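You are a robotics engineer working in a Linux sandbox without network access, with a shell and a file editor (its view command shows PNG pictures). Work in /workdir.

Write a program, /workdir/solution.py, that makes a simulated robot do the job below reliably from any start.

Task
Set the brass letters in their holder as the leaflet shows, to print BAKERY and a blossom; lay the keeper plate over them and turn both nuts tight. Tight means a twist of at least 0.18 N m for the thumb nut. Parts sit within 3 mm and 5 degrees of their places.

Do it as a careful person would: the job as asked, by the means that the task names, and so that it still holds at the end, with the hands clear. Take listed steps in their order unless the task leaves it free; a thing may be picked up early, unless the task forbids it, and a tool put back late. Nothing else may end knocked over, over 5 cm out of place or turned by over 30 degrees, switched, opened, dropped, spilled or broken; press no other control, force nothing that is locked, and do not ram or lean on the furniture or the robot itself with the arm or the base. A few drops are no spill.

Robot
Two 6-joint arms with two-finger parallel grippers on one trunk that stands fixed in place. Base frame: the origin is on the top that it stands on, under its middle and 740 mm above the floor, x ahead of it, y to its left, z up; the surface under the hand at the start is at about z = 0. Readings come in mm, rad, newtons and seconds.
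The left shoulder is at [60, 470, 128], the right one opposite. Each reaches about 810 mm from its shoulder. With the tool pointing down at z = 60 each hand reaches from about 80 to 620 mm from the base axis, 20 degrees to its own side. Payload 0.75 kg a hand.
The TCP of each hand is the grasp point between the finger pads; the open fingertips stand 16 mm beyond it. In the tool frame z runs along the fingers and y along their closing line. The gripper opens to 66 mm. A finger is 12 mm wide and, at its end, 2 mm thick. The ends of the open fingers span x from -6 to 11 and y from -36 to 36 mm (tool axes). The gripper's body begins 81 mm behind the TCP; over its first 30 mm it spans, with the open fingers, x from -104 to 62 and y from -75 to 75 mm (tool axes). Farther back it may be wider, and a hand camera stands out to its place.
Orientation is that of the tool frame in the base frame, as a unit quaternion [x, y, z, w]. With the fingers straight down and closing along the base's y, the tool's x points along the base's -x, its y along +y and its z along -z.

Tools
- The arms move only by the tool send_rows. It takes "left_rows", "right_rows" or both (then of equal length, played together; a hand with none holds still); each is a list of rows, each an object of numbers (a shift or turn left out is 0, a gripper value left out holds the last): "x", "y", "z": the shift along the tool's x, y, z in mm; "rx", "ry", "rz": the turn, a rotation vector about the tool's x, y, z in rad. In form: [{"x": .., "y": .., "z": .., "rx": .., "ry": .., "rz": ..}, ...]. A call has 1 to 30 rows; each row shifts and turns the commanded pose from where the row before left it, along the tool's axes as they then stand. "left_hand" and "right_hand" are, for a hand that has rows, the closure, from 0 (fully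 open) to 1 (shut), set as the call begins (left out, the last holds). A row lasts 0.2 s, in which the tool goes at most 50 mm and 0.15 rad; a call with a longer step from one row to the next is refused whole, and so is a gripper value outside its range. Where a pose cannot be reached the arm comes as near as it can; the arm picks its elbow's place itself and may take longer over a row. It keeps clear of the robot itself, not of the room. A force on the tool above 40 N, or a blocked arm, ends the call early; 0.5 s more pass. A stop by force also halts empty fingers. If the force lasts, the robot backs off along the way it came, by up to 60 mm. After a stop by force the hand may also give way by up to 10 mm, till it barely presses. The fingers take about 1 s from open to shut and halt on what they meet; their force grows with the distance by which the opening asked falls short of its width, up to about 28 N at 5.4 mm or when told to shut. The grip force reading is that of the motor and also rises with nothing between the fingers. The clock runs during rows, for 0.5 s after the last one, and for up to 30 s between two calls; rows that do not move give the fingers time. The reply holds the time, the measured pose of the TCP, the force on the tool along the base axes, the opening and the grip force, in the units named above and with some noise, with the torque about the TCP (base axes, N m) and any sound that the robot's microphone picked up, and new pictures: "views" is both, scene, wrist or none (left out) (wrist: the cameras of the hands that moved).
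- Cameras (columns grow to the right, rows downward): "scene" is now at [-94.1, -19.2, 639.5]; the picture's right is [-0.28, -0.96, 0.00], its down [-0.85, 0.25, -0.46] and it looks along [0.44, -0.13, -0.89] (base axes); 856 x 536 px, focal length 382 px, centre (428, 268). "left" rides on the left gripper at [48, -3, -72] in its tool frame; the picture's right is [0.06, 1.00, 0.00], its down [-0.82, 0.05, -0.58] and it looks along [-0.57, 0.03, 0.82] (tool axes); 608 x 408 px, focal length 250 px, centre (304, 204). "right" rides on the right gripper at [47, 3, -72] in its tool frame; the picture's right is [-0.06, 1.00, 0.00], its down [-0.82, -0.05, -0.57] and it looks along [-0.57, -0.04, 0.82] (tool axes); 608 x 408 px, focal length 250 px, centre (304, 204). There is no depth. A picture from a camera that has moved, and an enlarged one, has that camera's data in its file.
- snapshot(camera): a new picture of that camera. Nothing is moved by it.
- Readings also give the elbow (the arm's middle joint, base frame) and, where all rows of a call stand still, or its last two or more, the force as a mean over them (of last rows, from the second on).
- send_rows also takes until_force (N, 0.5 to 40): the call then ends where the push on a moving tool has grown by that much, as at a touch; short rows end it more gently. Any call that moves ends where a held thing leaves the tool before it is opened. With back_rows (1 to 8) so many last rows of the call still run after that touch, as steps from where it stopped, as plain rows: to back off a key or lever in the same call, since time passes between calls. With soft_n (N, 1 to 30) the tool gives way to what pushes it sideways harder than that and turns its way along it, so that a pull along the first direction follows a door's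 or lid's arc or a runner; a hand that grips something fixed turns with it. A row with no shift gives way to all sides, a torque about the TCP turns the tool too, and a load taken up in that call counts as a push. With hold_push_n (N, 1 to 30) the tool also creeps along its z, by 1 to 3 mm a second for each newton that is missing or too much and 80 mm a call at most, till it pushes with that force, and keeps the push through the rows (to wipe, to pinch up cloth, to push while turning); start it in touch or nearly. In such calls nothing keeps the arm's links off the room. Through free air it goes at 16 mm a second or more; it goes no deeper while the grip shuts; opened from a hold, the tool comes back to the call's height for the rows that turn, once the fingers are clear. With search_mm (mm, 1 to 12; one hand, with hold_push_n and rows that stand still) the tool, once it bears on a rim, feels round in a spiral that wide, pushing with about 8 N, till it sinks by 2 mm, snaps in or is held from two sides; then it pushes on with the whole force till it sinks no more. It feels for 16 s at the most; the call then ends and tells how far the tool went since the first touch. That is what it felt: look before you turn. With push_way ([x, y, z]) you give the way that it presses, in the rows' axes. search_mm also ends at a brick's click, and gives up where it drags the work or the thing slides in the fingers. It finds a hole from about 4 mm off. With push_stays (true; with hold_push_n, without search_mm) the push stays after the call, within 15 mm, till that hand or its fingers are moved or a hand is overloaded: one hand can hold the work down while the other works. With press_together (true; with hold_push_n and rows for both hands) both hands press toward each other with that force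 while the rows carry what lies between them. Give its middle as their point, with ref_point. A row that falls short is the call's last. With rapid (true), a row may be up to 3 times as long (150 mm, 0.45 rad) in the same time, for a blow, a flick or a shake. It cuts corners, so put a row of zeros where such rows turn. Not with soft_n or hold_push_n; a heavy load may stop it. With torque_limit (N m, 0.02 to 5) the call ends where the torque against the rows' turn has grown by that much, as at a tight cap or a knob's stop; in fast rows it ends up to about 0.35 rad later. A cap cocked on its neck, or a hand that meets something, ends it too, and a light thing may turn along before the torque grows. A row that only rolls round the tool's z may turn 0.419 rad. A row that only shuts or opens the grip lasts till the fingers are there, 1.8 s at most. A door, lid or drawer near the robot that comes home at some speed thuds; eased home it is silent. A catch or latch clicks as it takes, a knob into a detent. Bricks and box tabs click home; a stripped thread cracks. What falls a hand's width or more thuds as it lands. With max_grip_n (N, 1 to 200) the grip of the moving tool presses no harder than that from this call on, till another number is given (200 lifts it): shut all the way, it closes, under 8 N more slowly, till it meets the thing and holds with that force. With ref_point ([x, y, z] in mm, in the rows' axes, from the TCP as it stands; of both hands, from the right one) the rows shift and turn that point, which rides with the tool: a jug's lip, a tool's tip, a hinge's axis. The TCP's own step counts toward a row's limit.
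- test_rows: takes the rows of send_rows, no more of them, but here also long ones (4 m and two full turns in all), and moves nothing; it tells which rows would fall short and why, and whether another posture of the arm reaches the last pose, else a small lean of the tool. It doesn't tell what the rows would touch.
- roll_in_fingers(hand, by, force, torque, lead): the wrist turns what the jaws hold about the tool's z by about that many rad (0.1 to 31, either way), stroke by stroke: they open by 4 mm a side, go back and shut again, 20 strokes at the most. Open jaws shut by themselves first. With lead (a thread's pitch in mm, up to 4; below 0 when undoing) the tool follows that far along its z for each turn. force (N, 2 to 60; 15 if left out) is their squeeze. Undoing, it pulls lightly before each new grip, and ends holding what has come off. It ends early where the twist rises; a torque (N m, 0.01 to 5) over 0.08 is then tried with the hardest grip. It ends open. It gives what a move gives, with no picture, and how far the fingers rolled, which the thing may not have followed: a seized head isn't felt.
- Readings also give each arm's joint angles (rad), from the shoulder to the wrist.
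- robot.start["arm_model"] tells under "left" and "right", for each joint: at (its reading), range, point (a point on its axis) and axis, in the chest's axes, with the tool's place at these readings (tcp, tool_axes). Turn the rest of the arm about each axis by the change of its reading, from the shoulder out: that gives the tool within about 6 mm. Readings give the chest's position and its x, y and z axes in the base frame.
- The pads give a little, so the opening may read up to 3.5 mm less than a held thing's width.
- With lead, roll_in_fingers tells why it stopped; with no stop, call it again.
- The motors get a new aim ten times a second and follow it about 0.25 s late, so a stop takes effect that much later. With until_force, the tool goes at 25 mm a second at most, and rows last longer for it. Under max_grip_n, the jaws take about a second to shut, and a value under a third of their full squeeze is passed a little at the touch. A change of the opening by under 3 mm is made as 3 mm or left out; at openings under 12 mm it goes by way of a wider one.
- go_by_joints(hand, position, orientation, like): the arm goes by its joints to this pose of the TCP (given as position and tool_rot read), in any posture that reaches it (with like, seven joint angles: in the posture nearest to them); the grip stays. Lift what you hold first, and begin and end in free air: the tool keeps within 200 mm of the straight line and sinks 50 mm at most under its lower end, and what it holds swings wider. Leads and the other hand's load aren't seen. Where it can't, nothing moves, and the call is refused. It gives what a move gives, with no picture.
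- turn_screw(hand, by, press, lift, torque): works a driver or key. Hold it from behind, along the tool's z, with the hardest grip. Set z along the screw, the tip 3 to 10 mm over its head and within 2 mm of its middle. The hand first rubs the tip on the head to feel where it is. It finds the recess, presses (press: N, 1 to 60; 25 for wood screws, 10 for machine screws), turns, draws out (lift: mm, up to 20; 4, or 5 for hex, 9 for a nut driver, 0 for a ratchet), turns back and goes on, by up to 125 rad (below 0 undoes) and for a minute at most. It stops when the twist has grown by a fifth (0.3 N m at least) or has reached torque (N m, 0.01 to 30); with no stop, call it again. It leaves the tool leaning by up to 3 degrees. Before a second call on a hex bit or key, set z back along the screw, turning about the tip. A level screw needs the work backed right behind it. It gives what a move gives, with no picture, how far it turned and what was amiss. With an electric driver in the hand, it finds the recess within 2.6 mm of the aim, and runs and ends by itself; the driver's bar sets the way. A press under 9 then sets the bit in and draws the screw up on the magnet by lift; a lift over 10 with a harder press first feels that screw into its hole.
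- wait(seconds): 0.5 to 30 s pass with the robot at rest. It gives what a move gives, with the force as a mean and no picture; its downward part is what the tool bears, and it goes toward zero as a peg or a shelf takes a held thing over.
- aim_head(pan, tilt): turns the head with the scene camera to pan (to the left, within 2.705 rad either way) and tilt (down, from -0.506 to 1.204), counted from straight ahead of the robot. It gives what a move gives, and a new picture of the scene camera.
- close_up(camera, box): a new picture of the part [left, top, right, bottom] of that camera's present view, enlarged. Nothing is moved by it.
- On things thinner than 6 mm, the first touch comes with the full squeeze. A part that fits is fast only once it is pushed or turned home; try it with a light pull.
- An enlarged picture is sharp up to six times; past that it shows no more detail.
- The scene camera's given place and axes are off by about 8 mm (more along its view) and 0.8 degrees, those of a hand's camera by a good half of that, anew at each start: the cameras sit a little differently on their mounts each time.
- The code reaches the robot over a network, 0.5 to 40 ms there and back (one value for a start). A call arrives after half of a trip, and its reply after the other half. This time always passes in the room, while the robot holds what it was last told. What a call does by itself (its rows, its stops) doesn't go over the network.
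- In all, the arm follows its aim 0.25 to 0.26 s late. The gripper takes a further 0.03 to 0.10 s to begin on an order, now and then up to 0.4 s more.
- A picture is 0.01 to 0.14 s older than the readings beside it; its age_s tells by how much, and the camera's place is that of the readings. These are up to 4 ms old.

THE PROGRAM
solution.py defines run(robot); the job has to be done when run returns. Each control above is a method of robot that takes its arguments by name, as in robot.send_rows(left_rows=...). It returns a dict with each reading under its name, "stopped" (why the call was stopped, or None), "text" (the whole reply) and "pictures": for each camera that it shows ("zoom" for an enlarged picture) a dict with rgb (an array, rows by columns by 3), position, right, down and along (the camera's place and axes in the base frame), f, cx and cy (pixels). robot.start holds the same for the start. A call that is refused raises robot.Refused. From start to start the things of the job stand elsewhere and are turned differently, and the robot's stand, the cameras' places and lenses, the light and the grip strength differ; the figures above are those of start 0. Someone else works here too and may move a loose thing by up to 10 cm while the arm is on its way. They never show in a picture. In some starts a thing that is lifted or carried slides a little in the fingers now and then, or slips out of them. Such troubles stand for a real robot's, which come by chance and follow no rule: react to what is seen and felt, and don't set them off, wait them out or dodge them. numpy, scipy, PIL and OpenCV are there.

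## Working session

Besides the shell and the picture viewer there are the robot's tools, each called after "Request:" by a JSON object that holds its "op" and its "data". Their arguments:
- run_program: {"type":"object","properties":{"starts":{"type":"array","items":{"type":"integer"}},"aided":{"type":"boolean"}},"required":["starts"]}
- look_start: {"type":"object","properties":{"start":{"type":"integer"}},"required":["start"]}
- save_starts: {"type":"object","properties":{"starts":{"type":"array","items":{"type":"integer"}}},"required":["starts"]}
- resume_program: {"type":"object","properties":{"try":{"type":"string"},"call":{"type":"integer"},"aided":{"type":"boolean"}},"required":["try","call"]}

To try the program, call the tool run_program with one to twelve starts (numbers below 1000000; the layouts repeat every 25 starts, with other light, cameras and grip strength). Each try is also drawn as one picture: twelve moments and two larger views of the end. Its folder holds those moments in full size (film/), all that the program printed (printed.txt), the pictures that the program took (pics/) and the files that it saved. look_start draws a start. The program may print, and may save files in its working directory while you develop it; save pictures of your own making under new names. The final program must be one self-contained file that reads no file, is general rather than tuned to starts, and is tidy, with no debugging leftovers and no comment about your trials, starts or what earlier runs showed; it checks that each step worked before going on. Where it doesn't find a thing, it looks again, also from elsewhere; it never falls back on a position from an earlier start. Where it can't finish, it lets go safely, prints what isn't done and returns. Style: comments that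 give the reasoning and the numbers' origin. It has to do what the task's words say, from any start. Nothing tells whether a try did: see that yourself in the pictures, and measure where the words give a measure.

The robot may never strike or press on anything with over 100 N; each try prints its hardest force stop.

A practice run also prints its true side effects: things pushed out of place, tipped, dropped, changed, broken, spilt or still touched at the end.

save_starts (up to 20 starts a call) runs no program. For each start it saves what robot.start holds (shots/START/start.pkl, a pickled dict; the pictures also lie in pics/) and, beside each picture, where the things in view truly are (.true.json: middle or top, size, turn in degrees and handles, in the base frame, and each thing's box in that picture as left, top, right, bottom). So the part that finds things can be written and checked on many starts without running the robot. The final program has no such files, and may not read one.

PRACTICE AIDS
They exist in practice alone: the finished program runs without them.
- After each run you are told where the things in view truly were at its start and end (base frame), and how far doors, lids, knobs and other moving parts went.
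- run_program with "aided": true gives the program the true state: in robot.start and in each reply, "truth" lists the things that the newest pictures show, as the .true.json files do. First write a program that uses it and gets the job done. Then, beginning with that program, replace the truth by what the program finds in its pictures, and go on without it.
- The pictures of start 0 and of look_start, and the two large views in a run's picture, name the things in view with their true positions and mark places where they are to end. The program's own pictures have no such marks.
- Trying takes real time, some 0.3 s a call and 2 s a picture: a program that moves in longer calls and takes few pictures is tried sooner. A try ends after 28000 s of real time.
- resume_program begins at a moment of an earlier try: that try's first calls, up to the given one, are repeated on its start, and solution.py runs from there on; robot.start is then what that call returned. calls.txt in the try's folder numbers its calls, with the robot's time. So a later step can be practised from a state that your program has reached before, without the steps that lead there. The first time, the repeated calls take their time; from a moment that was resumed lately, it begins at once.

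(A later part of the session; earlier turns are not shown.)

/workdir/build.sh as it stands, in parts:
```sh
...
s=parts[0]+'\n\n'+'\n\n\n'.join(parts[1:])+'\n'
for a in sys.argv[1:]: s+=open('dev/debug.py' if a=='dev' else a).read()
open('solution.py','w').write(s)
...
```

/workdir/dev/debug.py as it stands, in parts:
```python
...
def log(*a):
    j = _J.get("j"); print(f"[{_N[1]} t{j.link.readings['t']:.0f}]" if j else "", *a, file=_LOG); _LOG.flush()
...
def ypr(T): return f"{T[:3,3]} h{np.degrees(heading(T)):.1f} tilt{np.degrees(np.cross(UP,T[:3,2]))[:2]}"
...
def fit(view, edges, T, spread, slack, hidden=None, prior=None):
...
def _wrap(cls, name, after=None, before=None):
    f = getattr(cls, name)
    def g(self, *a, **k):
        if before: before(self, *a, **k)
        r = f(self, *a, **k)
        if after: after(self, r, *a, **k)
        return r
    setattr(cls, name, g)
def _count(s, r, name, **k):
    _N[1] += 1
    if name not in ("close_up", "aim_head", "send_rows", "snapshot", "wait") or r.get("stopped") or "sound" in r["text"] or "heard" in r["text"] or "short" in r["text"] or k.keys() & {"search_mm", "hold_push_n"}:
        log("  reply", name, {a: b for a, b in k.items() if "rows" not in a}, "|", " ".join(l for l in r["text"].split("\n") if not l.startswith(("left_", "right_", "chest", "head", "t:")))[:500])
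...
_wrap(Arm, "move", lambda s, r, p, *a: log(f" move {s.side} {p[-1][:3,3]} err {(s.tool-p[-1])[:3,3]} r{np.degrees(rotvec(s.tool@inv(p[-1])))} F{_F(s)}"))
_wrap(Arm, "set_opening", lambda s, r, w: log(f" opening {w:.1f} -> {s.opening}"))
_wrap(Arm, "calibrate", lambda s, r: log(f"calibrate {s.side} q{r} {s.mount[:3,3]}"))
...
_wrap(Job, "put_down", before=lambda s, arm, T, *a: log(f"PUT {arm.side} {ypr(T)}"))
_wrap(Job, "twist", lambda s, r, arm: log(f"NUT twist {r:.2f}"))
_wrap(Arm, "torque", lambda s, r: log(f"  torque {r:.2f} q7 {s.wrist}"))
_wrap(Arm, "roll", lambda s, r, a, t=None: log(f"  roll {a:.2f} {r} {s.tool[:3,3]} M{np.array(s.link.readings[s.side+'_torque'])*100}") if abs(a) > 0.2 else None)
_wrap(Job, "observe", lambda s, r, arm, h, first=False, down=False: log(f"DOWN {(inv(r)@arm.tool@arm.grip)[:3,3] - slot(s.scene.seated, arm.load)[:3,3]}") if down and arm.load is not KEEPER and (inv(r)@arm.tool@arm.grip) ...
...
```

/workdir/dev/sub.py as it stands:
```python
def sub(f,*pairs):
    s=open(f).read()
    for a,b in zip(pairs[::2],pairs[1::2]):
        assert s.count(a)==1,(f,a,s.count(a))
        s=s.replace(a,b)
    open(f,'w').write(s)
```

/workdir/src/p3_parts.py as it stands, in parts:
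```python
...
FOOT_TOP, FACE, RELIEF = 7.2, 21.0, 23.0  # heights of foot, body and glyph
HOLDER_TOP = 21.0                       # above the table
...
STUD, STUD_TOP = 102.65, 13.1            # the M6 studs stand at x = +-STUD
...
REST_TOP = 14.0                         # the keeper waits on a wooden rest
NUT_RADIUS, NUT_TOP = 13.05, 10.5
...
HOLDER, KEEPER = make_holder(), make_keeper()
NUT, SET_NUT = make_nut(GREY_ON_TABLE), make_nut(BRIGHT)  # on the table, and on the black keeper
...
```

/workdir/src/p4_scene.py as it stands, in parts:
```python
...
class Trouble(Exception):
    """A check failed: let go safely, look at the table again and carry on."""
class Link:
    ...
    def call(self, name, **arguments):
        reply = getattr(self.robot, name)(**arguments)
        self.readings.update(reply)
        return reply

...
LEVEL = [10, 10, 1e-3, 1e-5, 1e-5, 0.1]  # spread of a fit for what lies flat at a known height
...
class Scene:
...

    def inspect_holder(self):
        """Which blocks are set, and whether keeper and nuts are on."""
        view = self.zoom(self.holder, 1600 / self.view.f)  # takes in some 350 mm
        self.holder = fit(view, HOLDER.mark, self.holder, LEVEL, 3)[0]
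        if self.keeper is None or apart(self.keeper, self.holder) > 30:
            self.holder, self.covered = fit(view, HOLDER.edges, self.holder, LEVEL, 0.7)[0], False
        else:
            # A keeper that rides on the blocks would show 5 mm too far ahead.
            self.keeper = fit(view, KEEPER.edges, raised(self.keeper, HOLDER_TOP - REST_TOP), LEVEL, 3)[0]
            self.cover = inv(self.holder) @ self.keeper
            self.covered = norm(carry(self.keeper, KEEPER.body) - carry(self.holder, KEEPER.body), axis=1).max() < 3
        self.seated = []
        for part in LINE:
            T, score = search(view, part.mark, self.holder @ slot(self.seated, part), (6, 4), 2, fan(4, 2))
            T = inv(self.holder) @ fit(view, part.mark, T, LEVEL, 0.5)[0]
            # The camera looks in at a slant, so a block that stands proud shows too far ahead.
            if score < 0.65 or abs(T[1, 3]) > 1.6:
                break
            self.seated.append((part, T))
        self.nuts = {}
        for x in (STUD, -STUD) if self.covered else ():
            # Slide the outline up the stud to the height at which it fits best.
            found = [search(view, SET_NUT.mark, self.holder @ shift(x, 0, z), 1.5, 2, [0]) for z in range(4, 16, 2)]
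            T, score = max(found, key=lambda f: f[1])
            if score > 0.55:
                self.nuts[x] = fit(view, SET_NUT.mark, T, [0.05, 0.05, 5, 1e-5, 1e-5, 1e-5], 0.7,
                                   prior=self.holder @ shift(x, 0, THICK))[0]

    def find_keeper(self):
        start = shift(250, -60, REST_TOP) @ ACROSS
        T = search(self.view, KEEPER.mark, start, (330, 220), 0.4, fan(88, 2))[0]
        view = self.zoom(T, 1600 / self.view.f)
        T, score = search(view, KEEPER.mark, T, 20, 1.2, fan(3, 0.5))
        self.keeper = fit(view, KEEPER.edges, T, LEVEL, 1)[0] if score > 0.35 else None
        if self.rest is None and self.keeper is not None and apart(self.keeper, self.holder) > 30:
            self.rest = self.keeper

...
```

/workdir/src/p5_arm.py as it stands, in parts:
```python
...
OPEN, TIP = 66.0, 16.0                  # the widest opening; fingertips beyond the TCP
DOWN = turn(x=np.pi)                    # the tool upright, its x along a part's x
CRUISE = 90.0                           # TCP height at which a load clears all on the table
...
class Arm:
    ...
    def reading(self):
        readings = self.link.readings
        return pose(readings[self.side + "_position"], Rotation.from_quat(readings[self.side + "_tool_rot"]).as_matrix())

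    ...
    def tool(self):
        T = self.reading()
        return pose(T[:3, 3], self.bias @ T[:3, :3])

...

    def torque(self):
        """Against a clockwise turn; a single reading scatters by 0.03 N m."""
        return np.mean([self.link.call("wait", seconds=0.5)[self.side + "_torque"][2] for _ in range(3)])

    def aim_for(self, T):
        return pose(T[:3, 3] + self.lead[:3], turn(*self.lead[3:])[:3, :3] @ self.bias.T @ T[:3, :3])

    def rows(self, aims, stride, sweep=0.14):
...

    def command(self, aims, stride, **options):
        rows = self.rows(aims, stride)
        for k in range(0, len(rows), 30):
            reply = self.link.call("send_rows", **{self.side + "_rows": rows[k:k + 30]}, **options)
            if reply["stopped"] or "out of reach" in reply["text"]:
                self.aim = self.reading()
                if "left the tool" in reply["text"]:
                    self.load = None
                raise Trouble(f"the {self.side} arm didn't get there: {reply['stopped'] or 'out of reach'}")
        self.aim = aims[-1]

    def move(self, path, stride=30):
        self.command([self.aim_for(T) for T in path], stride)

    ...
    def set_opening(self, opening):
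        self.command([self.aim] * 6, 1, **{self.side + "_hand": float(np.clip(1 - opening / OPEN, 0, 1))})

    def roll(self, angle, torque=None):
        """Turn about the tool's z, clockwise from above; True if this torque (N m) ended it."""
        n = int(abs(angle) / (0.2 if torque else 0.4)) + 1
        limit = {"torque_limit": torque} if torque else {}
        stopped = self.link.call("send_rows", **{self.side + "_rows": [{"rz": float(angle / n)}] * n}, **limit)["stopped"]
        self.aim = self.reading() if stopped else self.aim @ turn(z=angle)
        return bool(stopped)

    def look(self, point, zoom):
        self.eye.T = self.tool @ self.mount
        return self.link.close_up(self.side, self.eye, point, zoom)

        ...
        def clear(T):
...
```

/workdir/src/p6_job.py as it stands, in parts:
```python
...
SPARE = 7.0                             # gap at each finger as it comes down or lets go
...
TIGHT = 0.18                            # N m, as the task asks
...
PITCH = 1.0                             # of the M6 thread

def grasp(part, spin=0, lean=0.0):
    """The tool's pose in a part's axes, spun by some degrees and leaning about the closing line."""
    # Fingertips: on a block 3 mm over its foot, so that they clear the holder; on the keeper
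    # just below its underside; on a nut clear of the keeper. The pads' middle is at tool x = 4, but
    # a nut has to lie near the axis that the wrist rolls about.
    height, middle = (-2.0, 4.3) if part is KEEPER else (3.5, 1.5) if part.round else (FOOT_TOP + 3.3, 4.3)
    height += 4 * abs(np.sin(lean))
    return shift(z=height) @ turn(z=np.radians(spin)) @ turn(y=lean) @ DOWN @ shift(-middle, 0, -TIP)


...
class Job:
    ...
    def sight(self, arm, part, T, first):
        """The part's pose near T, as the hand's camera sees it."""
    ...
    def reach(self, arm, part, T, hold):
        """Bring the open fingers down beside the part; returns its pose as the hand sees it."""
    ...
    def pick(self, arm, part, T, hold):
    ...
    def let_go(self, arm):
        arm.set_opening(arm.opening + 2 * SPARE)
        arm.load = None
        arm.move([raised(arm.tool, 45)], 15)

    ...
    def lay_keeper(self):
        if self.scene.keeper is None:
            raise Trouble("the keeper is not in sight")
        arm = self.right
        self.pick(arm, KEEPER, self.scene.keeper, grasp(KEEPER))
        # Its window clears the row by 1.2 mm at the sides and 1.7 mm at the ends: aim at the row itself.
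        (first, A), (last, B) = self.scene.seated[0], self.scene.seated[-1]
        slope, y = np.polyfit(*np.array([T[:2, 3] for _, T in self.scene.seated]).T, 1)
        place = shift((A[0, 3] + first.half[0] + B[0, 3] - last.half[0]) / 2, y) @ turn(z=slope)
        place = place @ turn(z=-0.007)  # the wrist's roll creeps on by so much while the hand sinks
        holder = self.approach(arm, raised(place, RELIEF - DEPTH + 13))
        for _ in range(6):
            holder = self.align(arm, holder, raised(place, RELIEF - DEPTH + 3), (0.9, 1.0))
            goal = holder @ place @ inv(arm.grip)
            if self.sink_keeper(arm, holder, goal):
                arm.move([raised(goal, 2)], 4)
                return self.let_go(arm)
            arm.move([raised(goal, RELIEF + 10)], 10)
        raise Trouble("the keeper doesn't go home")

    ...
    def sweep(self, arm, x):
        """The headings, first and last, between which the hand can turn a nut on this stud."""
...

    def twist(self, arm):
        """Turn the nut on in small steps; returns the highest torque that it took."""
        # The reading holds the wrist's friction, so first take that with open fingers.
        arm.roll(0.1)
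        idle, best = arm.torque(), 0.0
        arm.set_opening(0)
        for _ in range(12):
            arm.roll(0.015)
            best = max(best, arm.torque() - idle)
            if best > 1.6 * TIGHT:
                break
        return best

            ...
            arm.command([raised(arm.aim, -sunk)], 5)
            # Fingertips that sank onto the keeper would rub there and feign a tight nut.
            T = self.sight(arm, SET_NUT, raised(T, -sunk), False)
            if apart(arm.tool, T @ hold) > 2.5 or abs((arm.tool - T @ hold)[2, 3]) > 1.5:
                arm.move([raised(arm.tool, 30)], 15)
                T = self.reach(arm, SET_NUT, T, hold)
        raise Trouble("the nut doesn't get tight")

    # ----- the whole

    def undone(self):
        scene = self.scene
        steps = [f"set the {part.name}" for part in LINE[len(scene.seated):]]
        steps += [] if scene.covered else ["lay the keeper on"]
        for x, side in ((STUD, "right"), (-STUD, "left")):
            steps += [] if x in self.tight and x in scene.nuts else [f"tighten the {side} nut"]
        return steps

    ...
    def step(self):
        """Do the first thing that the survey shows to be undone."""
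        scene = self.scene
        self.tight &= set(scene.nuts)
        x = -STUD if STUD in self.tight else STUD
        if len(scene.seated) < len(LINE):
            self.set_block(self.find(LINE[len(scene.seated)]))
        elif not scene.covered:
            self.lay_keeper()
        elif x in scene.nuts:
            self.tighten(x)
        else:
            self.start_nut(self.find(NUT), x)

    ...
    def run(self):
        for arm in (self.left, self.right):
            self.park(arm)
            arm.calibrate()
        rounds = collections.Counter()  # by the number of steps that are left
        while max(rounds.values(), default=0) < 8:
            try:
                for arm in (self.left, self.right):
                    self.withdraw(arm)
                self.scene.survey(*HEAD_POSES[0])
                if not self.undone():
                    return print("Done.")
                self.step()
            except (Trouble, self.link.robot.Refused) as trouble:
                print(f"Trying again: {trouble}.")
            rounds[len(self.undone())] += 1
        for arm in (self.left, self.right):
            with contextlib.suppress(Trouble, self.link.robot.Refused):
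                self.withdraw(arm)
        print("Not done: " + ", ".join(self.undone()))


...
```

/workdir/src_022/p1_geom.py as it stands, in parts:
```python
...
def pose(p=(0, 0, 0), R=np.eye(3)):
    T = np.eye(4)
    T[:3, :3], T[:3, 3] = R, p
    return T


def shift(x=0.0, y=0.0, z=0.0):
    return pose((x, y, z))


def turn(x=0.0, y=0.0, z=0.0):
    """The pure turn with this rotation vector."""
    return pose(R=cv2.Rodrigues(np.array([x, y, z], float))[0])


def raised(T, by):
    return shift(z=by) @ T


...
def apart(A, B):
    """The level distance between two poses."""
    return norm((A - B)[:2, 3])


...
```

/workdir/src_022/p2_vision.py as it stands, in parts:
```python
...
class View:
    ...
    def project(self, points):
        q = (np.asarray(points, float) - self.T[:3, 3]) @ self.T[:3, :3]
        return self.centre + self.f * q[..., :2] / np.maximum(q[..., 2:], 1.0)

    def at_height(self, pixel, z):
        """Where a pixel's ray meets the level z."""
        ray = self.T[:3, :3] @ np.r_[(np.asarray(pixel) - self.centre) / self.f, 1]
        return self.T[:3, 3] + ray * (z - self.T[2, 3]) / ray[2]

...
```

```bash
cd /workdir && cat > /tmp/e.py <<'E'
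exec(open('dev/sub.py').read())
s=open('src/p6_job.py').read()
a=s.index('    def twist(self'); b=s.index('    # ----- the whole')
s=s[:a]+'''    def grip_nut(self, arm):
        arm.set_opening(0)
        if not 2 * NUT_RADIUS - 4 < arm.opening < 2 * NUT_RADIUS + 2:
            raise Trouble("the fingers missed the nut")

    def run_down(self, arm, T, sweep):
        """Spin the nut at T down to the keeper, in strokes of this angle; returns where it then is."""
        hold = grasp(SET_NUT)
        T = self.reach(arm, SET_NUT, T, hold)
        start = arm.wrist
        for _ in range(int(9 * 2 * np.pi / sweep) + 2):  # 7 mm of thread, and some to spare
            self.grip_nut(arm)
            seated = arm.roll(sweep - (arm.wrist - start), 0.2, TIGHT * 0.8)
            sunk = PITCH * (arm.wrist - start) / (2 * np.pi)
            if seated:
                self.let_go(arm)
                return raised(T, -sunk)
            self.tight.clear()          # the keeper may settle, so the other nut is tried again
            arm.set_opening(2 * NUT_RADIUS + 2 * SPARE)
            arm.roll(start - arm.wrist, 0.4)
            arm.command([raised(arm.aim, -sunk)], 5)
            # Fingertips that sank onto the keeper would rub there and feign a tight nut.
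            T = self.sight(arm, SET_NUT, raised(T, -sunk), False)
            if apart(arm.tool, T @ hold) > 3 or not -2.5 < (arm.tool - T @ hold)[2, 3] < 1.5:
                arm.move([raised(arm.tool, 30)], 15)
                T = self.reach(arm, SET_NUT, T, hold)
        raise Trouble("the nut doesn't come down")

    def tighten(self, x):
        arm = self.right
        first, last = self.sweep(arm, x)
        T = self.run_down(arm, shift(*self.scene.nuts[x][:3, 3]) @ turn(z=first), first - last)
        # The last twist: slowly, and on the middle of the pads, where they slip only at some 0.35 N m.
        # The stop on torque leaves the joints' friction out. A weak grip gets a smaller margin.
        for margin in (1.6, 1.4, 1.25, 1.1):
            T = self.reach(arm, SET_NUT, T, grasp(SET_NUT, middle=PAD))
            self.grip_nut(arm)
            tight = arm.roll(0.6, 0.02, margin * TIGHT, PAD)
            self.let_go(arm)
            if tight:
                return self.tight.add(x)
        raise Trouble("the nut doesn't get tight")

'''+s[b:]
open('src/p6_job.py','w').write(s)
sub('src/p6_job.py','''def grasp(part, spin=0, lean=0.0):''','''def grasp(part, spin=0, lean=0.0, middle=None):''',
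'''    # just below its underside; on a nut clear of the keeper. The pads' middle is at tool x = 4, but
    # a nut has to lie near the axis that the wrist rolls about.
    height, middle = (-2.0, 4.3) if part is KEEPER else (3.5, 1.5) if part.round else (FOOT_TOP + 3.3, 4.3)
    height += 4 * abs(np.sin(lean))
''','''    # just below its underside; on a nut clear of the keeper.
    height = (-2.0 if part is KEEPER else 3.5 if part.round else FOOT_TOP + 3.3) + 4 * abs(np.sin(lean))
    # A nut that is spun has to lie near the axis that the wrist rolls about.
    middle = middle or (1.5 if part.round and lean == 0 else PAD)
''','''        self.tight &= set(scene.nuts)
''','','''            steps += [] if x in self.tight and x in scene.nuts else [f"tighten the {side} nut"]
''','''            # A nut that is down shows 5 mm over the holder, one that is just started 12 mm.
            down = x in scene.nuts and scene.nuts[x][2, 3] < HOLDER_TOP + 9
            steps += [] if down and x in self.tight else [f"tighten the {side} nut"]
''','''        x = -STUD if STUD in self.tight else STUD
''','''        x = STUD if "tighten the right nut" in self.undone() else -STUD
''','''        rounds = collections.Counter()  # by the number of steps that are left
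        while max(rounds.values(), default=0) < 8:''','''        rounds = collections.Counter()  # by the steps that are left
        while max(rounds.values(), default=0) < 10:''','rounds[len(self.undone())]','rounds[tuple(self.undone())]',
'''        self.pick(arm, KEEPER, self.scene.keeper, grasp(KEEPER))
''','''        # Should it lie on the table, the fingertips have to stay above that.
        self.pick(arm, KEEPER, self.scene.keeper, raised(grasp(KEEPER), 3 * (self.scene.keeper[2, 3] < 4)))
''')
s=open('src/p5_arm.py').read()
a=s.index('    def torque(self'); b=s.index('    def aim_for')
s=s[:a]+s[b:]
a=s.index('    def command(self'); b=s.index('    def move(self')
s=s[:a]+'''    def send(self, rows, **options):
        """Play the rows; True if the torque limit ended them. Any other early end is trouble."""
        for k in range(0, len(rows), 30):
            reply = self.link.call("send_rows", **{self.side + "_rows": rows[k:k + 30]}, **options)
            why = reply["stopped"] or ("out of reach" if "out of reach" in reply["text"] else None)
            if why:
                self.aim = self.reading()
                if "torque grew" in why:
                    return True
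                if "left the tool" in why:
                    self.load = None
                raise Trouble(f"the {self.side} arm didn't get there: {why}")
        return False

    def command(self, aims, stride, **options):
        self.send(self.rows(aims, stride), **options)
        self.aim = aims[-1]

'''+s[b:]
a=s.index('    def roll(self'); b=s.index('    def look(self')
s=s[:a]+'''    def roll(self, angle, step, torque=None, about=0.0):
        """Turn clockwise about the tool's z, or a parallel at x = about; True if this torque (N m) ended it."""
        n = int(abs(angle) / step) + 1
        options = {"torque_limit": torque} if torque else {}
        options.update({"ref_point": [about, 0.0, 0.0]} if about else {})
        stopped = self.send([{"rz": float(angle / n)}] * n, **options)
        if not stopped:
            self.aim = self.aim @ shift(about) @ turn(z=angle) @ shift(-about)
        return stopped

'''+s[b:]
s=s.replace('''DOWN = turn(x=np.pi) ''','''PAD = 4.3                               # the pads' middle along the tool's x
DOWN = turn(x=np.pi) ''')
open('src/p5_arm.py','w').write(s)
sub('src/p4_scene.py','''        self.keeper = fit(view, KEEPER.edges, T, LEVEL, 1)[0] if score > 0.35 else None
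''','''        self.keeper = None
        if score > 0.35:
            # It lies on its rest, the holder or the table. Its length in the picture tells which.
            self.keeper = max((fit(view, KEEPER.edges, self.seen_at(T, z), LEVEL, 1.5)
                               for z in (REST_TOP, HOLDER_TOP, 0)), key=lambda f: f[1])[0]
''','''    def inspect_holder(self):''','''    def seen_at(self, T, z):
        """Where the thing is that shows at T, if its height is z."""
        return pose(self.view.at_height(self.view.project(T[:3, 3]), z), T[:3, :3])

    def inspect_holder(self):''','raised(self.keeper, HOLDER_TOP - REST_TOP)','self.seen_at(self.keeper, HOLDER_TOP)')
sub('dev/debug.py','''_wrap(Job, "twist", lambda s, r, arm: log(f"NUT twist {r:.2f}"))
_wrap(Arm, "torque", lambda s, r: log(f"  torque {r:.2f} q7 {s.wrist}"))
''','','''lambda s, r, a, t=None: log(f"  roll {a:.2f} {r} {s.tool[:3,3]} M{np.array(s.link.readings[s.side+'_torque'])*100}") if abs(a) > 0.2 else None)''',
'''lambda s, r, a, st, t=None, about=0: log(f"NUT tw{t:.2f}{'+' if r else '-'}" if about else f"  roll {a:.2f} {r} {s.tool[:3,3]} M{np.array(s.link.readings[s.side+'_torque'])*100}"))
_wrap(Arm, "reaches", lambda s, r, g, l, p: None if r else log(f"  noreach {s.side} {ypr(g@DOWN)} {p} {s.link.readings['text'][-110:]}"))''',
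'''not in ("close_up",''','''not in ("test_rows", "close_up",''','''or "short" in r["text"] or''','''or "out of reach" in r["text"] or''',
'''log(f" opening {w:.1f} -> {s.opening}")''','''log(f" opening {w:.1f} -> {s.opening} f{s.link.readings[s.side+'_finger_force']}")''')
E
python3 /tmp/e.py; ./build.sh dev
```

```text
1341 lines
```

Request:
{"op": "run_program", "data": {"starts": [2,3,7,12,15,4]}}

```text
start 2: the program ran to its end; ended at 842 s after 602 calls; force stops 0; side effects: none; picture: runs/029_start2/film.png
truly, at the start (base frame, mm): letter b block middle [241.0, 126.0, 12.0], turned -2.0 degrees; letter a block middle [179.0, -396.0, 12.0], turned -142.0 degrees; letter k block middle [120.0, 334.0, 12.0], turned 33.0 degrees; letter e block middle [249.0, 241.0, 12.0], turned -108.0 degrees; letter r block middle [66.0, -225.0, 12.0], turned 12.0 degrees; letter y block middle [214.0, -103.0, 12.0], turned 172.0 degrees; blossom block middle [3.0, -160.0, 12.0], turned -106.0 degrees; keeper plate middle [274.0, -112.0, 17.0], turned -92.0 degrees; thumb nut middle [22.0, 83.0, 5.0], turned -46.0 degrees; thumb nut middle [112.0, -299.0, 5.0], turned -143.0 degrees; leaflet middle [441.0, -177.0, 133.0], turned -83.0 degrees; keeper rest middle [274.0, -112.0, 7.0], turned -92.0 degrees; type holder middle [160.0, -110.0, 20.0], turned -90.0 degrees; letter p block middle [70.0, 80.0, 12.0], turned -86.0 degrees; letter f block middle [80.0, -380.0, 12.0], turned -85.0 degrees; gold foil reel middle [560.0, -440.0, 50.0], turned 90.0 degrees
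truly, at the end (base frame, mm): letter b block middle [135.0, -190.0, 35.0], turned -99.0 degrees; letter a block middle [138.0, -172.0, 35.0], turned -99.0 degrees; letter k block middle [141.0, -152.0, 34.0], turned -99.0 degrees; letter e block middle [144.0, -133.0, 33.0], turned -99.0 degrees; letter r block middle [147.0, -114.0, 32.0], turned -99.0 degrees; letter y block middle [150.0, -95.0, 32.0], turned -99.0 degrees; blossom block middle [153.0, -75.0, 31.0], turned -99.0 degrees; keeper plate middle [144.0, -133.0, 31.0], turned -99.0 degrees; thumb nut middle [22.0, 83.0, 5.0], turned -46.0 degrees; thumb nut middle [149.0, -238.0, 40.0], turned -25.0 degrees; cake slice blank right side middle [217.0, 643.0, 1.0], turned to -0.0 degrees (shut 90.0, open 0.0); letter f block middle [80.0, -380.0, 12.0], turned -85.0 degrees; cake slice blank right ear middle [109.0, 610.0, 1.0], turned to -0.0 degrees (shut 107.0, open 0.0); cake slice blank middle [207.0, 700.0, 1.0], turned -90.0 degrees; silver foil reel middle [540.0, -520.0, 30.0], turned 90.0 degrees; gold foil reel middle [560.0, -440.0, 50.0], turned 90.0 degrees
truly, parts that move: cake slice blank right side turns from 90 (shut) to 0 (open) degrees: -0 at the start, -0 to -0 on the way, -0 at the end; cake slice blank right ear turns from 107 (shut) to 0 (open) degrees: -0 at the start, -0 to -0 on the way, -0 at the end
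Trying again: the E is not where it was.
Trying again: the blossom doesn't go home.
Trying again: the hand's camera doesn't make out the holder.
Trying again: the right arm didn't get there: stopped in row 17 (right hand): the held thing left the tool; the commanded pose is now the measured one.
Trying again: the B is not in sight.
Trying again: the B is not in sight.
Trying again: the B is not in sight.
Trying again: the B is not in sight.
Trying again: the B is not in sight.
Trying again: the B is not in sight.
Trying again: the B is not in sight.
Trying again: the B is not in sight.
Not done: set the B, set the A, set the K, set the E, set the R, set the Y, set the blossom, lay the keeper on, tighten the right nut, tighten the left nut

start 3: the program ran to its end; ended at 555 s after 385 calls; force stops 0; side effects: none; picture: runs/029_start3/film.png
truly, at the start (base frame, mm): letter b block middle [119.0, 116.0, 12.0], turned 108.0 degrees; letter a block middle [3.0, -226.0, 12.0], turned 71.0 degrees; letter k block middle [22.0, 157.0, 12.0], turned 43.0 degrees; letter e block middle [-11.0, 82.0, 12.0], turned -155.0 degrees; letter r block middle [327.0, -312.0, 12.0], turned -68.0 degrees; letter y block middle [172.0, 279.0, 12.0], turned -60.0 degrees; blossom block middle [29.0, -117.0, 12.0], turned -109.0 degrees; keeper plate middle [278.0, -21.0, 17.0], turned -74.0 degrees; thumb nut middle [241.0, 178.0, 5.0], turned -80.0 degrees; thumb nut middle [245.0, -207.0, 5.0], turned -68.0 degrees; leaflet middle [490.0, -179.0, 133.0], turned -84.0 degrees; keeper rest middle [278.0, -21.0, 7.0], turned -74.0 degrees; type holder middle [160.0, -110.0, 20.0], turned -90.0 degrees; letter p block middle [70.0, 80.0, 12.0], turned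 -86.0 degrees; letter f block middle [80.0, -380.0, 12.0], turned -85.0 degrees; gold foil reel middle [560.0, -440.0, 50.0], turned 90.0 degrees
truly, at the end (base frame, mm): letter b block middle [160.0, -170.0, 26.0], turned -90.0 degrees; letter a block middle [160.0, -150.0, 26.0], turned -90.0 degrees; letter k block middle [160.0, -130.0, 26.0], turned -90.0 degrees; letter e block middle [160.0, -111.0, 26.0], turned -90.0 degrees; letter r block middle [160.0, -92.0, 26.0], turned -90.0 degrees; letter y block middle [162.0, 54.0, 10.0], turned 27.0 degrees; blossom block middle [29.0, -117.0, 12.0], turned -109.0 degrees; keeper plate middle [278.0, -21.0, 17.0], turned -74.0 degrees; thumb nut middle [241.0, 178.0, 5.0], turned -80.0 degrees; thumb nut middle [245.0, -207.0, 5.0], turned -68.0 degrees; cake slice blank right side middle [217.0, 643.0, 1.0], turned to -0.0 degrees (shut 90.0, open 0.0); letter f block middle [80.0, -380.0, 12.0], turned -85.0 degrees; cake slice blank right ear middle [109.0, 610.0, 1.0], turned to -0.0 degrees (shut 107.0, open 0.0); cake slice blank middle [207.0, 700.0, 1.0], turned -90.0 degrees; silver foil reel middle [540.0, -520.0, 30.0], turned 90.0 degrees; gold foil reel middle [560.0, -440.0, 50.0], turned 90.0 degrees
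truly, parts that move: cake slice blank right side turns from 90 (shut) to 0 (open) degrees: -0 at the start, -0 to -0 on the way, -0 at the end; cake slice blank right ear turns from 107 (shut) to 0 (open) degrees: -0 at the start, -0 to -0 on the way, -0 at the end
Trying again: the B is not where it was.
Trying again: the fingers didn't get down beside the K.
Trying again: the right arm didn't get there: stopped in row 5 (right hand): the held thing left the tool; the commanded pose is now the measured one.
Trying again: the Y is not in sight.
Trying again: the Y is not in sight.
Trying again: the Y is not in sight.
Trying again: the Y is not in sight.
Trying again: the Y is not in sight.
Trying again: the Y is not in sight.
Trying again: the Y is not in sight.
Trying again: the Y is not in sight.
Not done: set the Y, set the blossom, lay the keeper on, tighten the right nut, tighten the left nut

start 7: the program ran to its end; ended at 861 s after 604 calls; force stops 0; side effects: none; picture: runs/029_start7/film.png
truly, at the start (base frame, mm): letter b block middle [284.0, 133.0, 12.0], turned 86.0 degrees; letter a block middle [358.0, -19.0, 12.0], turned 96.0 degrees; letter k block middle [177.0, 197.0, 12.0], turned 127.0 degrees; letter e block middle [11.0, 351.0, 12.0], turned -39.0 degrees; letter r block middle [163.0, -370.0, 12.0], turned 108.0 degrees; letter y block middle [83.0, 275.0, 12.0], turned 125.0 degrees; blossom block middle [298.0, -262.0, 12.0], turned -82.0 degrees; keeper plate middle [275.0, -94.0, 17.0], turned -85.0 degrees; thumb nut middle [58.0, 202.0, 5.0], turned -28.0 degrees; thumb nut middle [73.0, -54.0, 5.0], turned 20.0 degrees; leaflet middle [497.0, -58.0, 133.0], turned -93.0 degrees; keeper rest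 middle [275.0, -94.0, 7.0], turned -85.0 degrees; type holder middle [160.0, -60.0, 20.0], turned -90.0 degrees; letter p block middle [70.0, 130.0, 12.0], turned -86.0 degrees; letter f block middle [80.0, -330.0, 12.0], turned -85.0 degrees; gold foil reel middle [560.0, -390.0, 50.0], turned 90.0 degrees
truly, at the end (base frame, mm): letter b block middle [156.0, -132.0, 35.0], turned -93.0 degrees; letter a block middle [157.0, -112.0, 34.0], turned -92.0 degrees; letter k block middle [157.0, -92.0, 33.0], turned -92.0 degrees; letter e block middle [158.0, -72.0, 32.0], turned -92.0 degrees; letter r block middle [159.0, -54.0, 32.0], turned -92.0 degrees; letter y block middle [159.0, -34.0, 31.0], turned -92.0 degrees; blossom block middle [160.0, -14.0, 30.0], turned -92.0 degrees; keeper plate middle [157.0, -72.0, 31.0], turned -92.0 degrees; thumb nut middle [58.0, 202.0, 5.0], turned -28.0 degrees; thumb nut middle [156.0, -175.0, 48.0], turned 131.0 degrees; letter f block middle [80.0, -330.0, 12.0], turned -85.0 degrees; cake slice blank right side middle [217.0, 693.0, 1.0], turned to -0.0 degrees (shut 90.0, open 0.0); silver foil reel middle [540.0, -470.0, 30.0], turned 90.0 degrees; gold foil reel middle [560.0, -390.0, 50.0], turned 90.0 degrees; brown slice lid middle [307.0, -759.0, 16.0], turned -170.0 degrees; leaflet middle [508.0, 750.0, 133.0], turned -90.0 degrees
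truly, parts that move: cake slice blank right side turns from 90 (shut) to 0 (open) degrees: -0 at the start, -0 to -0 on the way, -0 at the end; cake slice blank right ear turns from 107 (shut) to 0 (open) degrees: -0 at the start, -0 to -0 on the way, -0 at the end
Trying again: the nut has tilted in the fingers.
Trying again: the right arm didn't get there: stopped in row 1 (right hand): the held thing left the tool; the commanded pose is now the measured one.
Trying again: the B is not in sight.
Trying again: the B is not in sight.
Trying again: the B is not in sight.
Trying again: the B is not in sight.
Trying again: the B is not in sight.
Trying again: the B is not in sight.
Trying again: the B is not in sight.
Trying again: the B is not in sight.
Not done: set the B, set the A, set the K, set the E, set the R, set the Y, set the blossom, lay the keeper on, tighten the right nut, tighten the left nut

start 12: the program ran to its end; ended at 422 s after 315 calls; force stops 0; side effects: type y is still touched; picture: runs/029_start12/film.png
truly, at the start (base frame, mm): letter b block middle [223.0, 257.0, 12.0], turned -64.0 degrees; letter a block middle [54.0, -280.0, 12.0], turned 107.0 degrees; letter k block middle [220.0, 135.0, 12.0], turned -65.0 degrees; letter e block middle [135.0, 196.0, 12.0], turned -153.0 degrees; letter r block middle [363.0, -153.0, 12.0], turned 17.0 degrees; letter y block middle [73.0, 355.0, 12.0], turned 146.0 degrees; blossom block middle [299.0, -373.0, 12.0], turned -130.0 degrees; keeper plate middle [265.0, -108.0, 17.0], turned -97.0 degrees; thumb nut middle [136.0, 132.0, 5.0], turned 72.0 degrees; thumb nut middle [202.0, -356.0, 5.0], turned -128.0 degrees; keeper rest middle [265.0, -108.0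, 7.0], turned -97.0 degrees; leaflet middle [509.0, -63.0, 133.0], turned -85.0 degrees; type holder middle [160.0, -110.0, 20.0], turned -90.0 degrees; letter p block middle [70.0, 80.0, 12.0], turned -86.0 degrees; letter f block middle [80.0, -380.0, 12.0], turned -85.0 degrees; gold foil reel middle [560.0, -440.0, 50.0], turned 90.0 degrees
truly, at the end (base frame, mm): letter b block middle [159.0, -170.0, 26.0], turned -90.0 degrees; letter a block middle [159.0, -151.0, 26.0], turned -90.0 degrees; letter k block middle [160.0, -130.0, 26.0], turned -90.0 degrees; letter e block middle [160.0, -111.0, 26.0], turned -90.0 degrees; letter r block middle [160.0, -92.0, 26.0], turned -90.0 degrees; letter y block middle [73.0, 361.0, 28.0], turned 115.0 degrees; blossom block middle [299.0, -373.0, 12.0], turned -130.0 degrees; keeper plate middle [265.0, -108.0, 17.0], turned -97.0 degrees; thumb nut middle [136.0, 132.0, 5.0], turned 72.0 degrees; thumb nut middle [202.0, -356.0, 5.0], turned -128.0 degrees; letter p block middle [70.0, 80.0, 12.0], turned -86.0 degrees; letter f block middle [80.0, -380.0, 12.0], turned -85.0 degrees; cake slice blank right side middle [217.0, 643.0, 1.0], turned to -0.0 degrees (shut 90.0, open 0.0); silver foil reel middle [540.0, -520.0, 30.0], turned 90.0 degrees; gold foil reel middle [560.0, -440.0, 50.0], turned 90.0 degrees; cake slice blank heel wall middle [90.0, 700.0, 1.0], turned to -0.0 degrees (shut 90.0, open 0.0)
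truly, parts that move: cake slice blank right side turns from 90 (shut) to 0 (open) degrees: -0 at the start, -0 to -0 on the way, -0 at the end; cake slice blank right ear turns from 107 (shut) to 0 (open) degrees: -0 at the start, -0 to -0 on the way, -0 at the end; cake slice blank heel wall turns from 90 (shut) to 0 (open) degrees: -0 at the start, -0 to -0 on the way, -0 at the end
Trying again: the left arm didn't get there: out of reach.
Trying again: the left arm didn't get there: out of reach.
Trying again: the left arm didn't get there: out of reach.
Trying again: the left arm didn't get there: out of reach.
Trying again: the left arm didn't get there: out of reach.
Trying again: the left arm didn't get there: out of reach.
Trying again: the left arm didn't get there: out of reach.
Trying again: the left arm didn't get there: out of reach.
Trying again: the left arm didn't get there: out of reach.
Trying again: the left arm didn't get there: out of reach.
Not done: set the Y, set the blossom, lay the keeper on, tighten the right nut, tighten the left nut

start 15: the program ran to its end; ended at 710 s after 512 calls; force stops 0; side effects: none; picture: runs/029_start15/film.png
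truly, at the start (base frame, mm): letter b block middle [221.0, 98.0, 12.0], turned 98.0 degrees; letter a block middle [-62.0, -54.0, 12.0], turned -167.0 degrees; letter k block middle [45.0, 220.0, 12.0], turned -53.0 degrees; letter e block middle [183.0, -14.0, 12.0], turned -163.0 degrees; letter r block middle [209.0, -389.0, 12.0], turned -139.0 degrees; letter y block middle [210.0, 193.0, 12.0], turned 31.0 degrees; blossom block middle [162.0, -246.0, 12.0], turned -56.0 degrees; keeper plate middle [254.0, -46.0, 17.0], turned -89.0 degrees; thumb nut middle [322.0, 153.0, 5.0], turned -37.0 degrees; thumb nut middle [-31.0, -332.0, 5.0], turned -57.0 degrees; leaflet middle [437.0, -118.0, 133.0], turned -96.0 degrees; keeper rest middle [254.0, -46.0, 7.0], turned -89.0 degrees; gold foil reel middle [510.0, -390.0, 50.0], turned 90.0 degrees; silver foil reel middle [490.0, -470.0, 30.0], turned 90.0 degrees; type holder middle [110.0, -60.0, 20.0], turned -90.0 degrees; letter p block middle [20.0, 130.0, 12.0], turned -86.0 degrees
truly, at the end (base frame, mm): letter b block middle [109.0, -134.0, 32.0], turned -90.0 degrees; letter a block middle [109.0, -115.0, 32.0], turned -91.0 degrees; letter k block middle [109.0, -94.0, 31.0], turned -90.0 degrees; letter e block middle [109.0, -75.0, 30.0], turned -91.0 degrees; letter r block middle [110.0, -56.0, 30.0], turned -91.0 degrees; letter y block middle [110.0, -36.0, 29.0], turned -91.0 degrees; blossom block middle [110.0, -16.0, 28.0], turned -91.0 degrees; keeper plate middle [109.0, -74.0, 28.0], turned -91.0 degrees; thumb nut middle [322.0, 153.0, 5.0], turned -37.0 degrees; thumb nut middle [228.0, -163.0, 5.0], turned -45.0 degrees; silver foil reel middle [490.0, -470.0, 30.0], turned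 90.0 degrees; gold foil reel middle [510.0, -390.0, 50.0], turned 90.0 degrees; cake slice blank right side middle [168.0, 692.0, 1.0], turned to -0.0 degrees (shut 90.0, open 0.0); letter f block middle [30.0, -330.0, 12.0], turned -85.0 degrees; cake slice blank right ear middle [59.0, 660.0, 1.0], turned to -0.0 degrees (shut 107.0, open 0.0); brown slice lid middle [257.0, -759.0, 16.0], turned -170.0 degrees
truly, parts that move: cake slice blank right side turns from 90 (shut) to 0 (open) degrees: -0 at the start, -0 to -0 on the way, -0 at the end; cake slice blank right ear turns from 107 (shut) to 0 (open) degrees: -0 at the start, -0 to -0 on the way, -0 at the end
Trying again: the hand's camera doesn't make out the holder.
Trying again: the B is not in sight.
Trying again: the B is not in sight.
Trying again: the B is not in sight.
Trying again: the B is not in sight.
Trying again: the B is not in sight.
Trying again: the B is not in sight.
Trying again: the B is not in sight.
Trying again: the B is not in sight.
Not done: set the B, set the A, set the K, set the E, set the R, set the Y, set the blossom, lay the keeper on, tighten the right nut, tighten the left nut

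start 4: the program ran to its end; ended at 1458 s after 933 calls; force stops 0; side effects: none; picture: runs/029_start4/film.png
truly, at the start (base frame, mm): letter b block middle [64.0, 183.0, 12.0], turned 141.0 degrees; letter a block middle [285.0, -376.0, 12.0], turned -165.0 degrees; letter k block middle [6.0, 84.0, 12.0], turned 52.0 degrees; letter e block middle [-66.0, 266.0, 12.0], turned 14.0 degrees; letter r block middle [208.0, -307.0, 12.0], turned 176.0 degrees; letter y block middle [232.0, 182.0, 12.0], turned 156.0 degrees; blossom block middle [46.0, -255.0, 12.0], turned -167.0 degrees; keeper plate middle [225.0, -60.0, 17.0], turned -90.0 degrees; thumb nut middle [187.0, 93.0, 5.0], turned -57.0 degrees; thumb nut middle [285.0, -46.0, 5.0], turned -77.0 degrees; leaflet middle [440.0, -61.0, 133.0], turned -96.0 degrees; keeper rest middle [225.0, -60.0, 7.0], turned -90.0 degrees; gold foil reel middle [510.0, -390.0, 50.0], turned 90.0 degrees; silver foil reel middle [490.0, -470.0, 30.0], turned 90.0 degrees; type holder middle [110.0, -60.0, 20.0], turned -90.0 degrees; letter p block middle [20.0, 130.0, 12.0], turned -86.0 degrees
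truly, at the end (base frame, mm): letter b block middle [109.0, -121.0, 26.0], turned -90.0 degrees; letter a block middle [109.0, -102.0, 26.0], turned -90.0 degrees; letter k block middle [109.0, -81.0, 26.0], turned -90.0 degrees; letter e block middle [109.0, -62.0, 26.0], turned -90.0 degrees; letter r block middle [109.0, -43.0, 26.0], turned -90.0 degrees; letter y block middle [109.0, -23.0, 26.0], turned -90.0 degrees; blossom block middle [109.0, -3.0, 26.0], turned -90.0 degrees; keeper plate middle [109.0, -62.0, 24.0], turned -90.0 degrees; thumb nut middle [109.0, 42.0, 32.0], turned -33.0 degrees; thumb nut middle [109.0, -163.0, 32.0], turned -157.0 degrees; silver foil reel middle [490.0, -470.0, 30.0], turned 90.0 degrees; gold foil reel middle [510.0, -390.0, 50.0], turned 90.0 degrees; cake slice blank right side middle [167.0, 693.0, 1.0], turned to -0.0 degrees (shut 90.0, open 0.0); letter f block middle [30.0, -330.0, 12.0], turned -85.0 degrees; cake slice blank right ear middle [59.0, 660.0, 1.0], turned to -0.0 degrees (shut 107.0, open 0.0); brown slice lid middle [257.0, -759.0, 16.0], turned -170.0 degrees
truly, parts that move: cake slice blank right side turns from 90 (shut) to 0 (open) degrees: -0 at the start, -0 to -0 on the way, -0 at the end; cake slice blank right ear turns from 107 (shut) to 0 (open) degrees: -0 at the start, -0 to -0 on the way, -0 at the end
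Trying again: the keeper doesn't go home.
Trying again: the right arm didn't get there: stopped in row 8 (right hand): the held thing left the tool; the commanded pose is now the measured one.
Trying again: the fingers didn't get down beside the nut.
Done.
```

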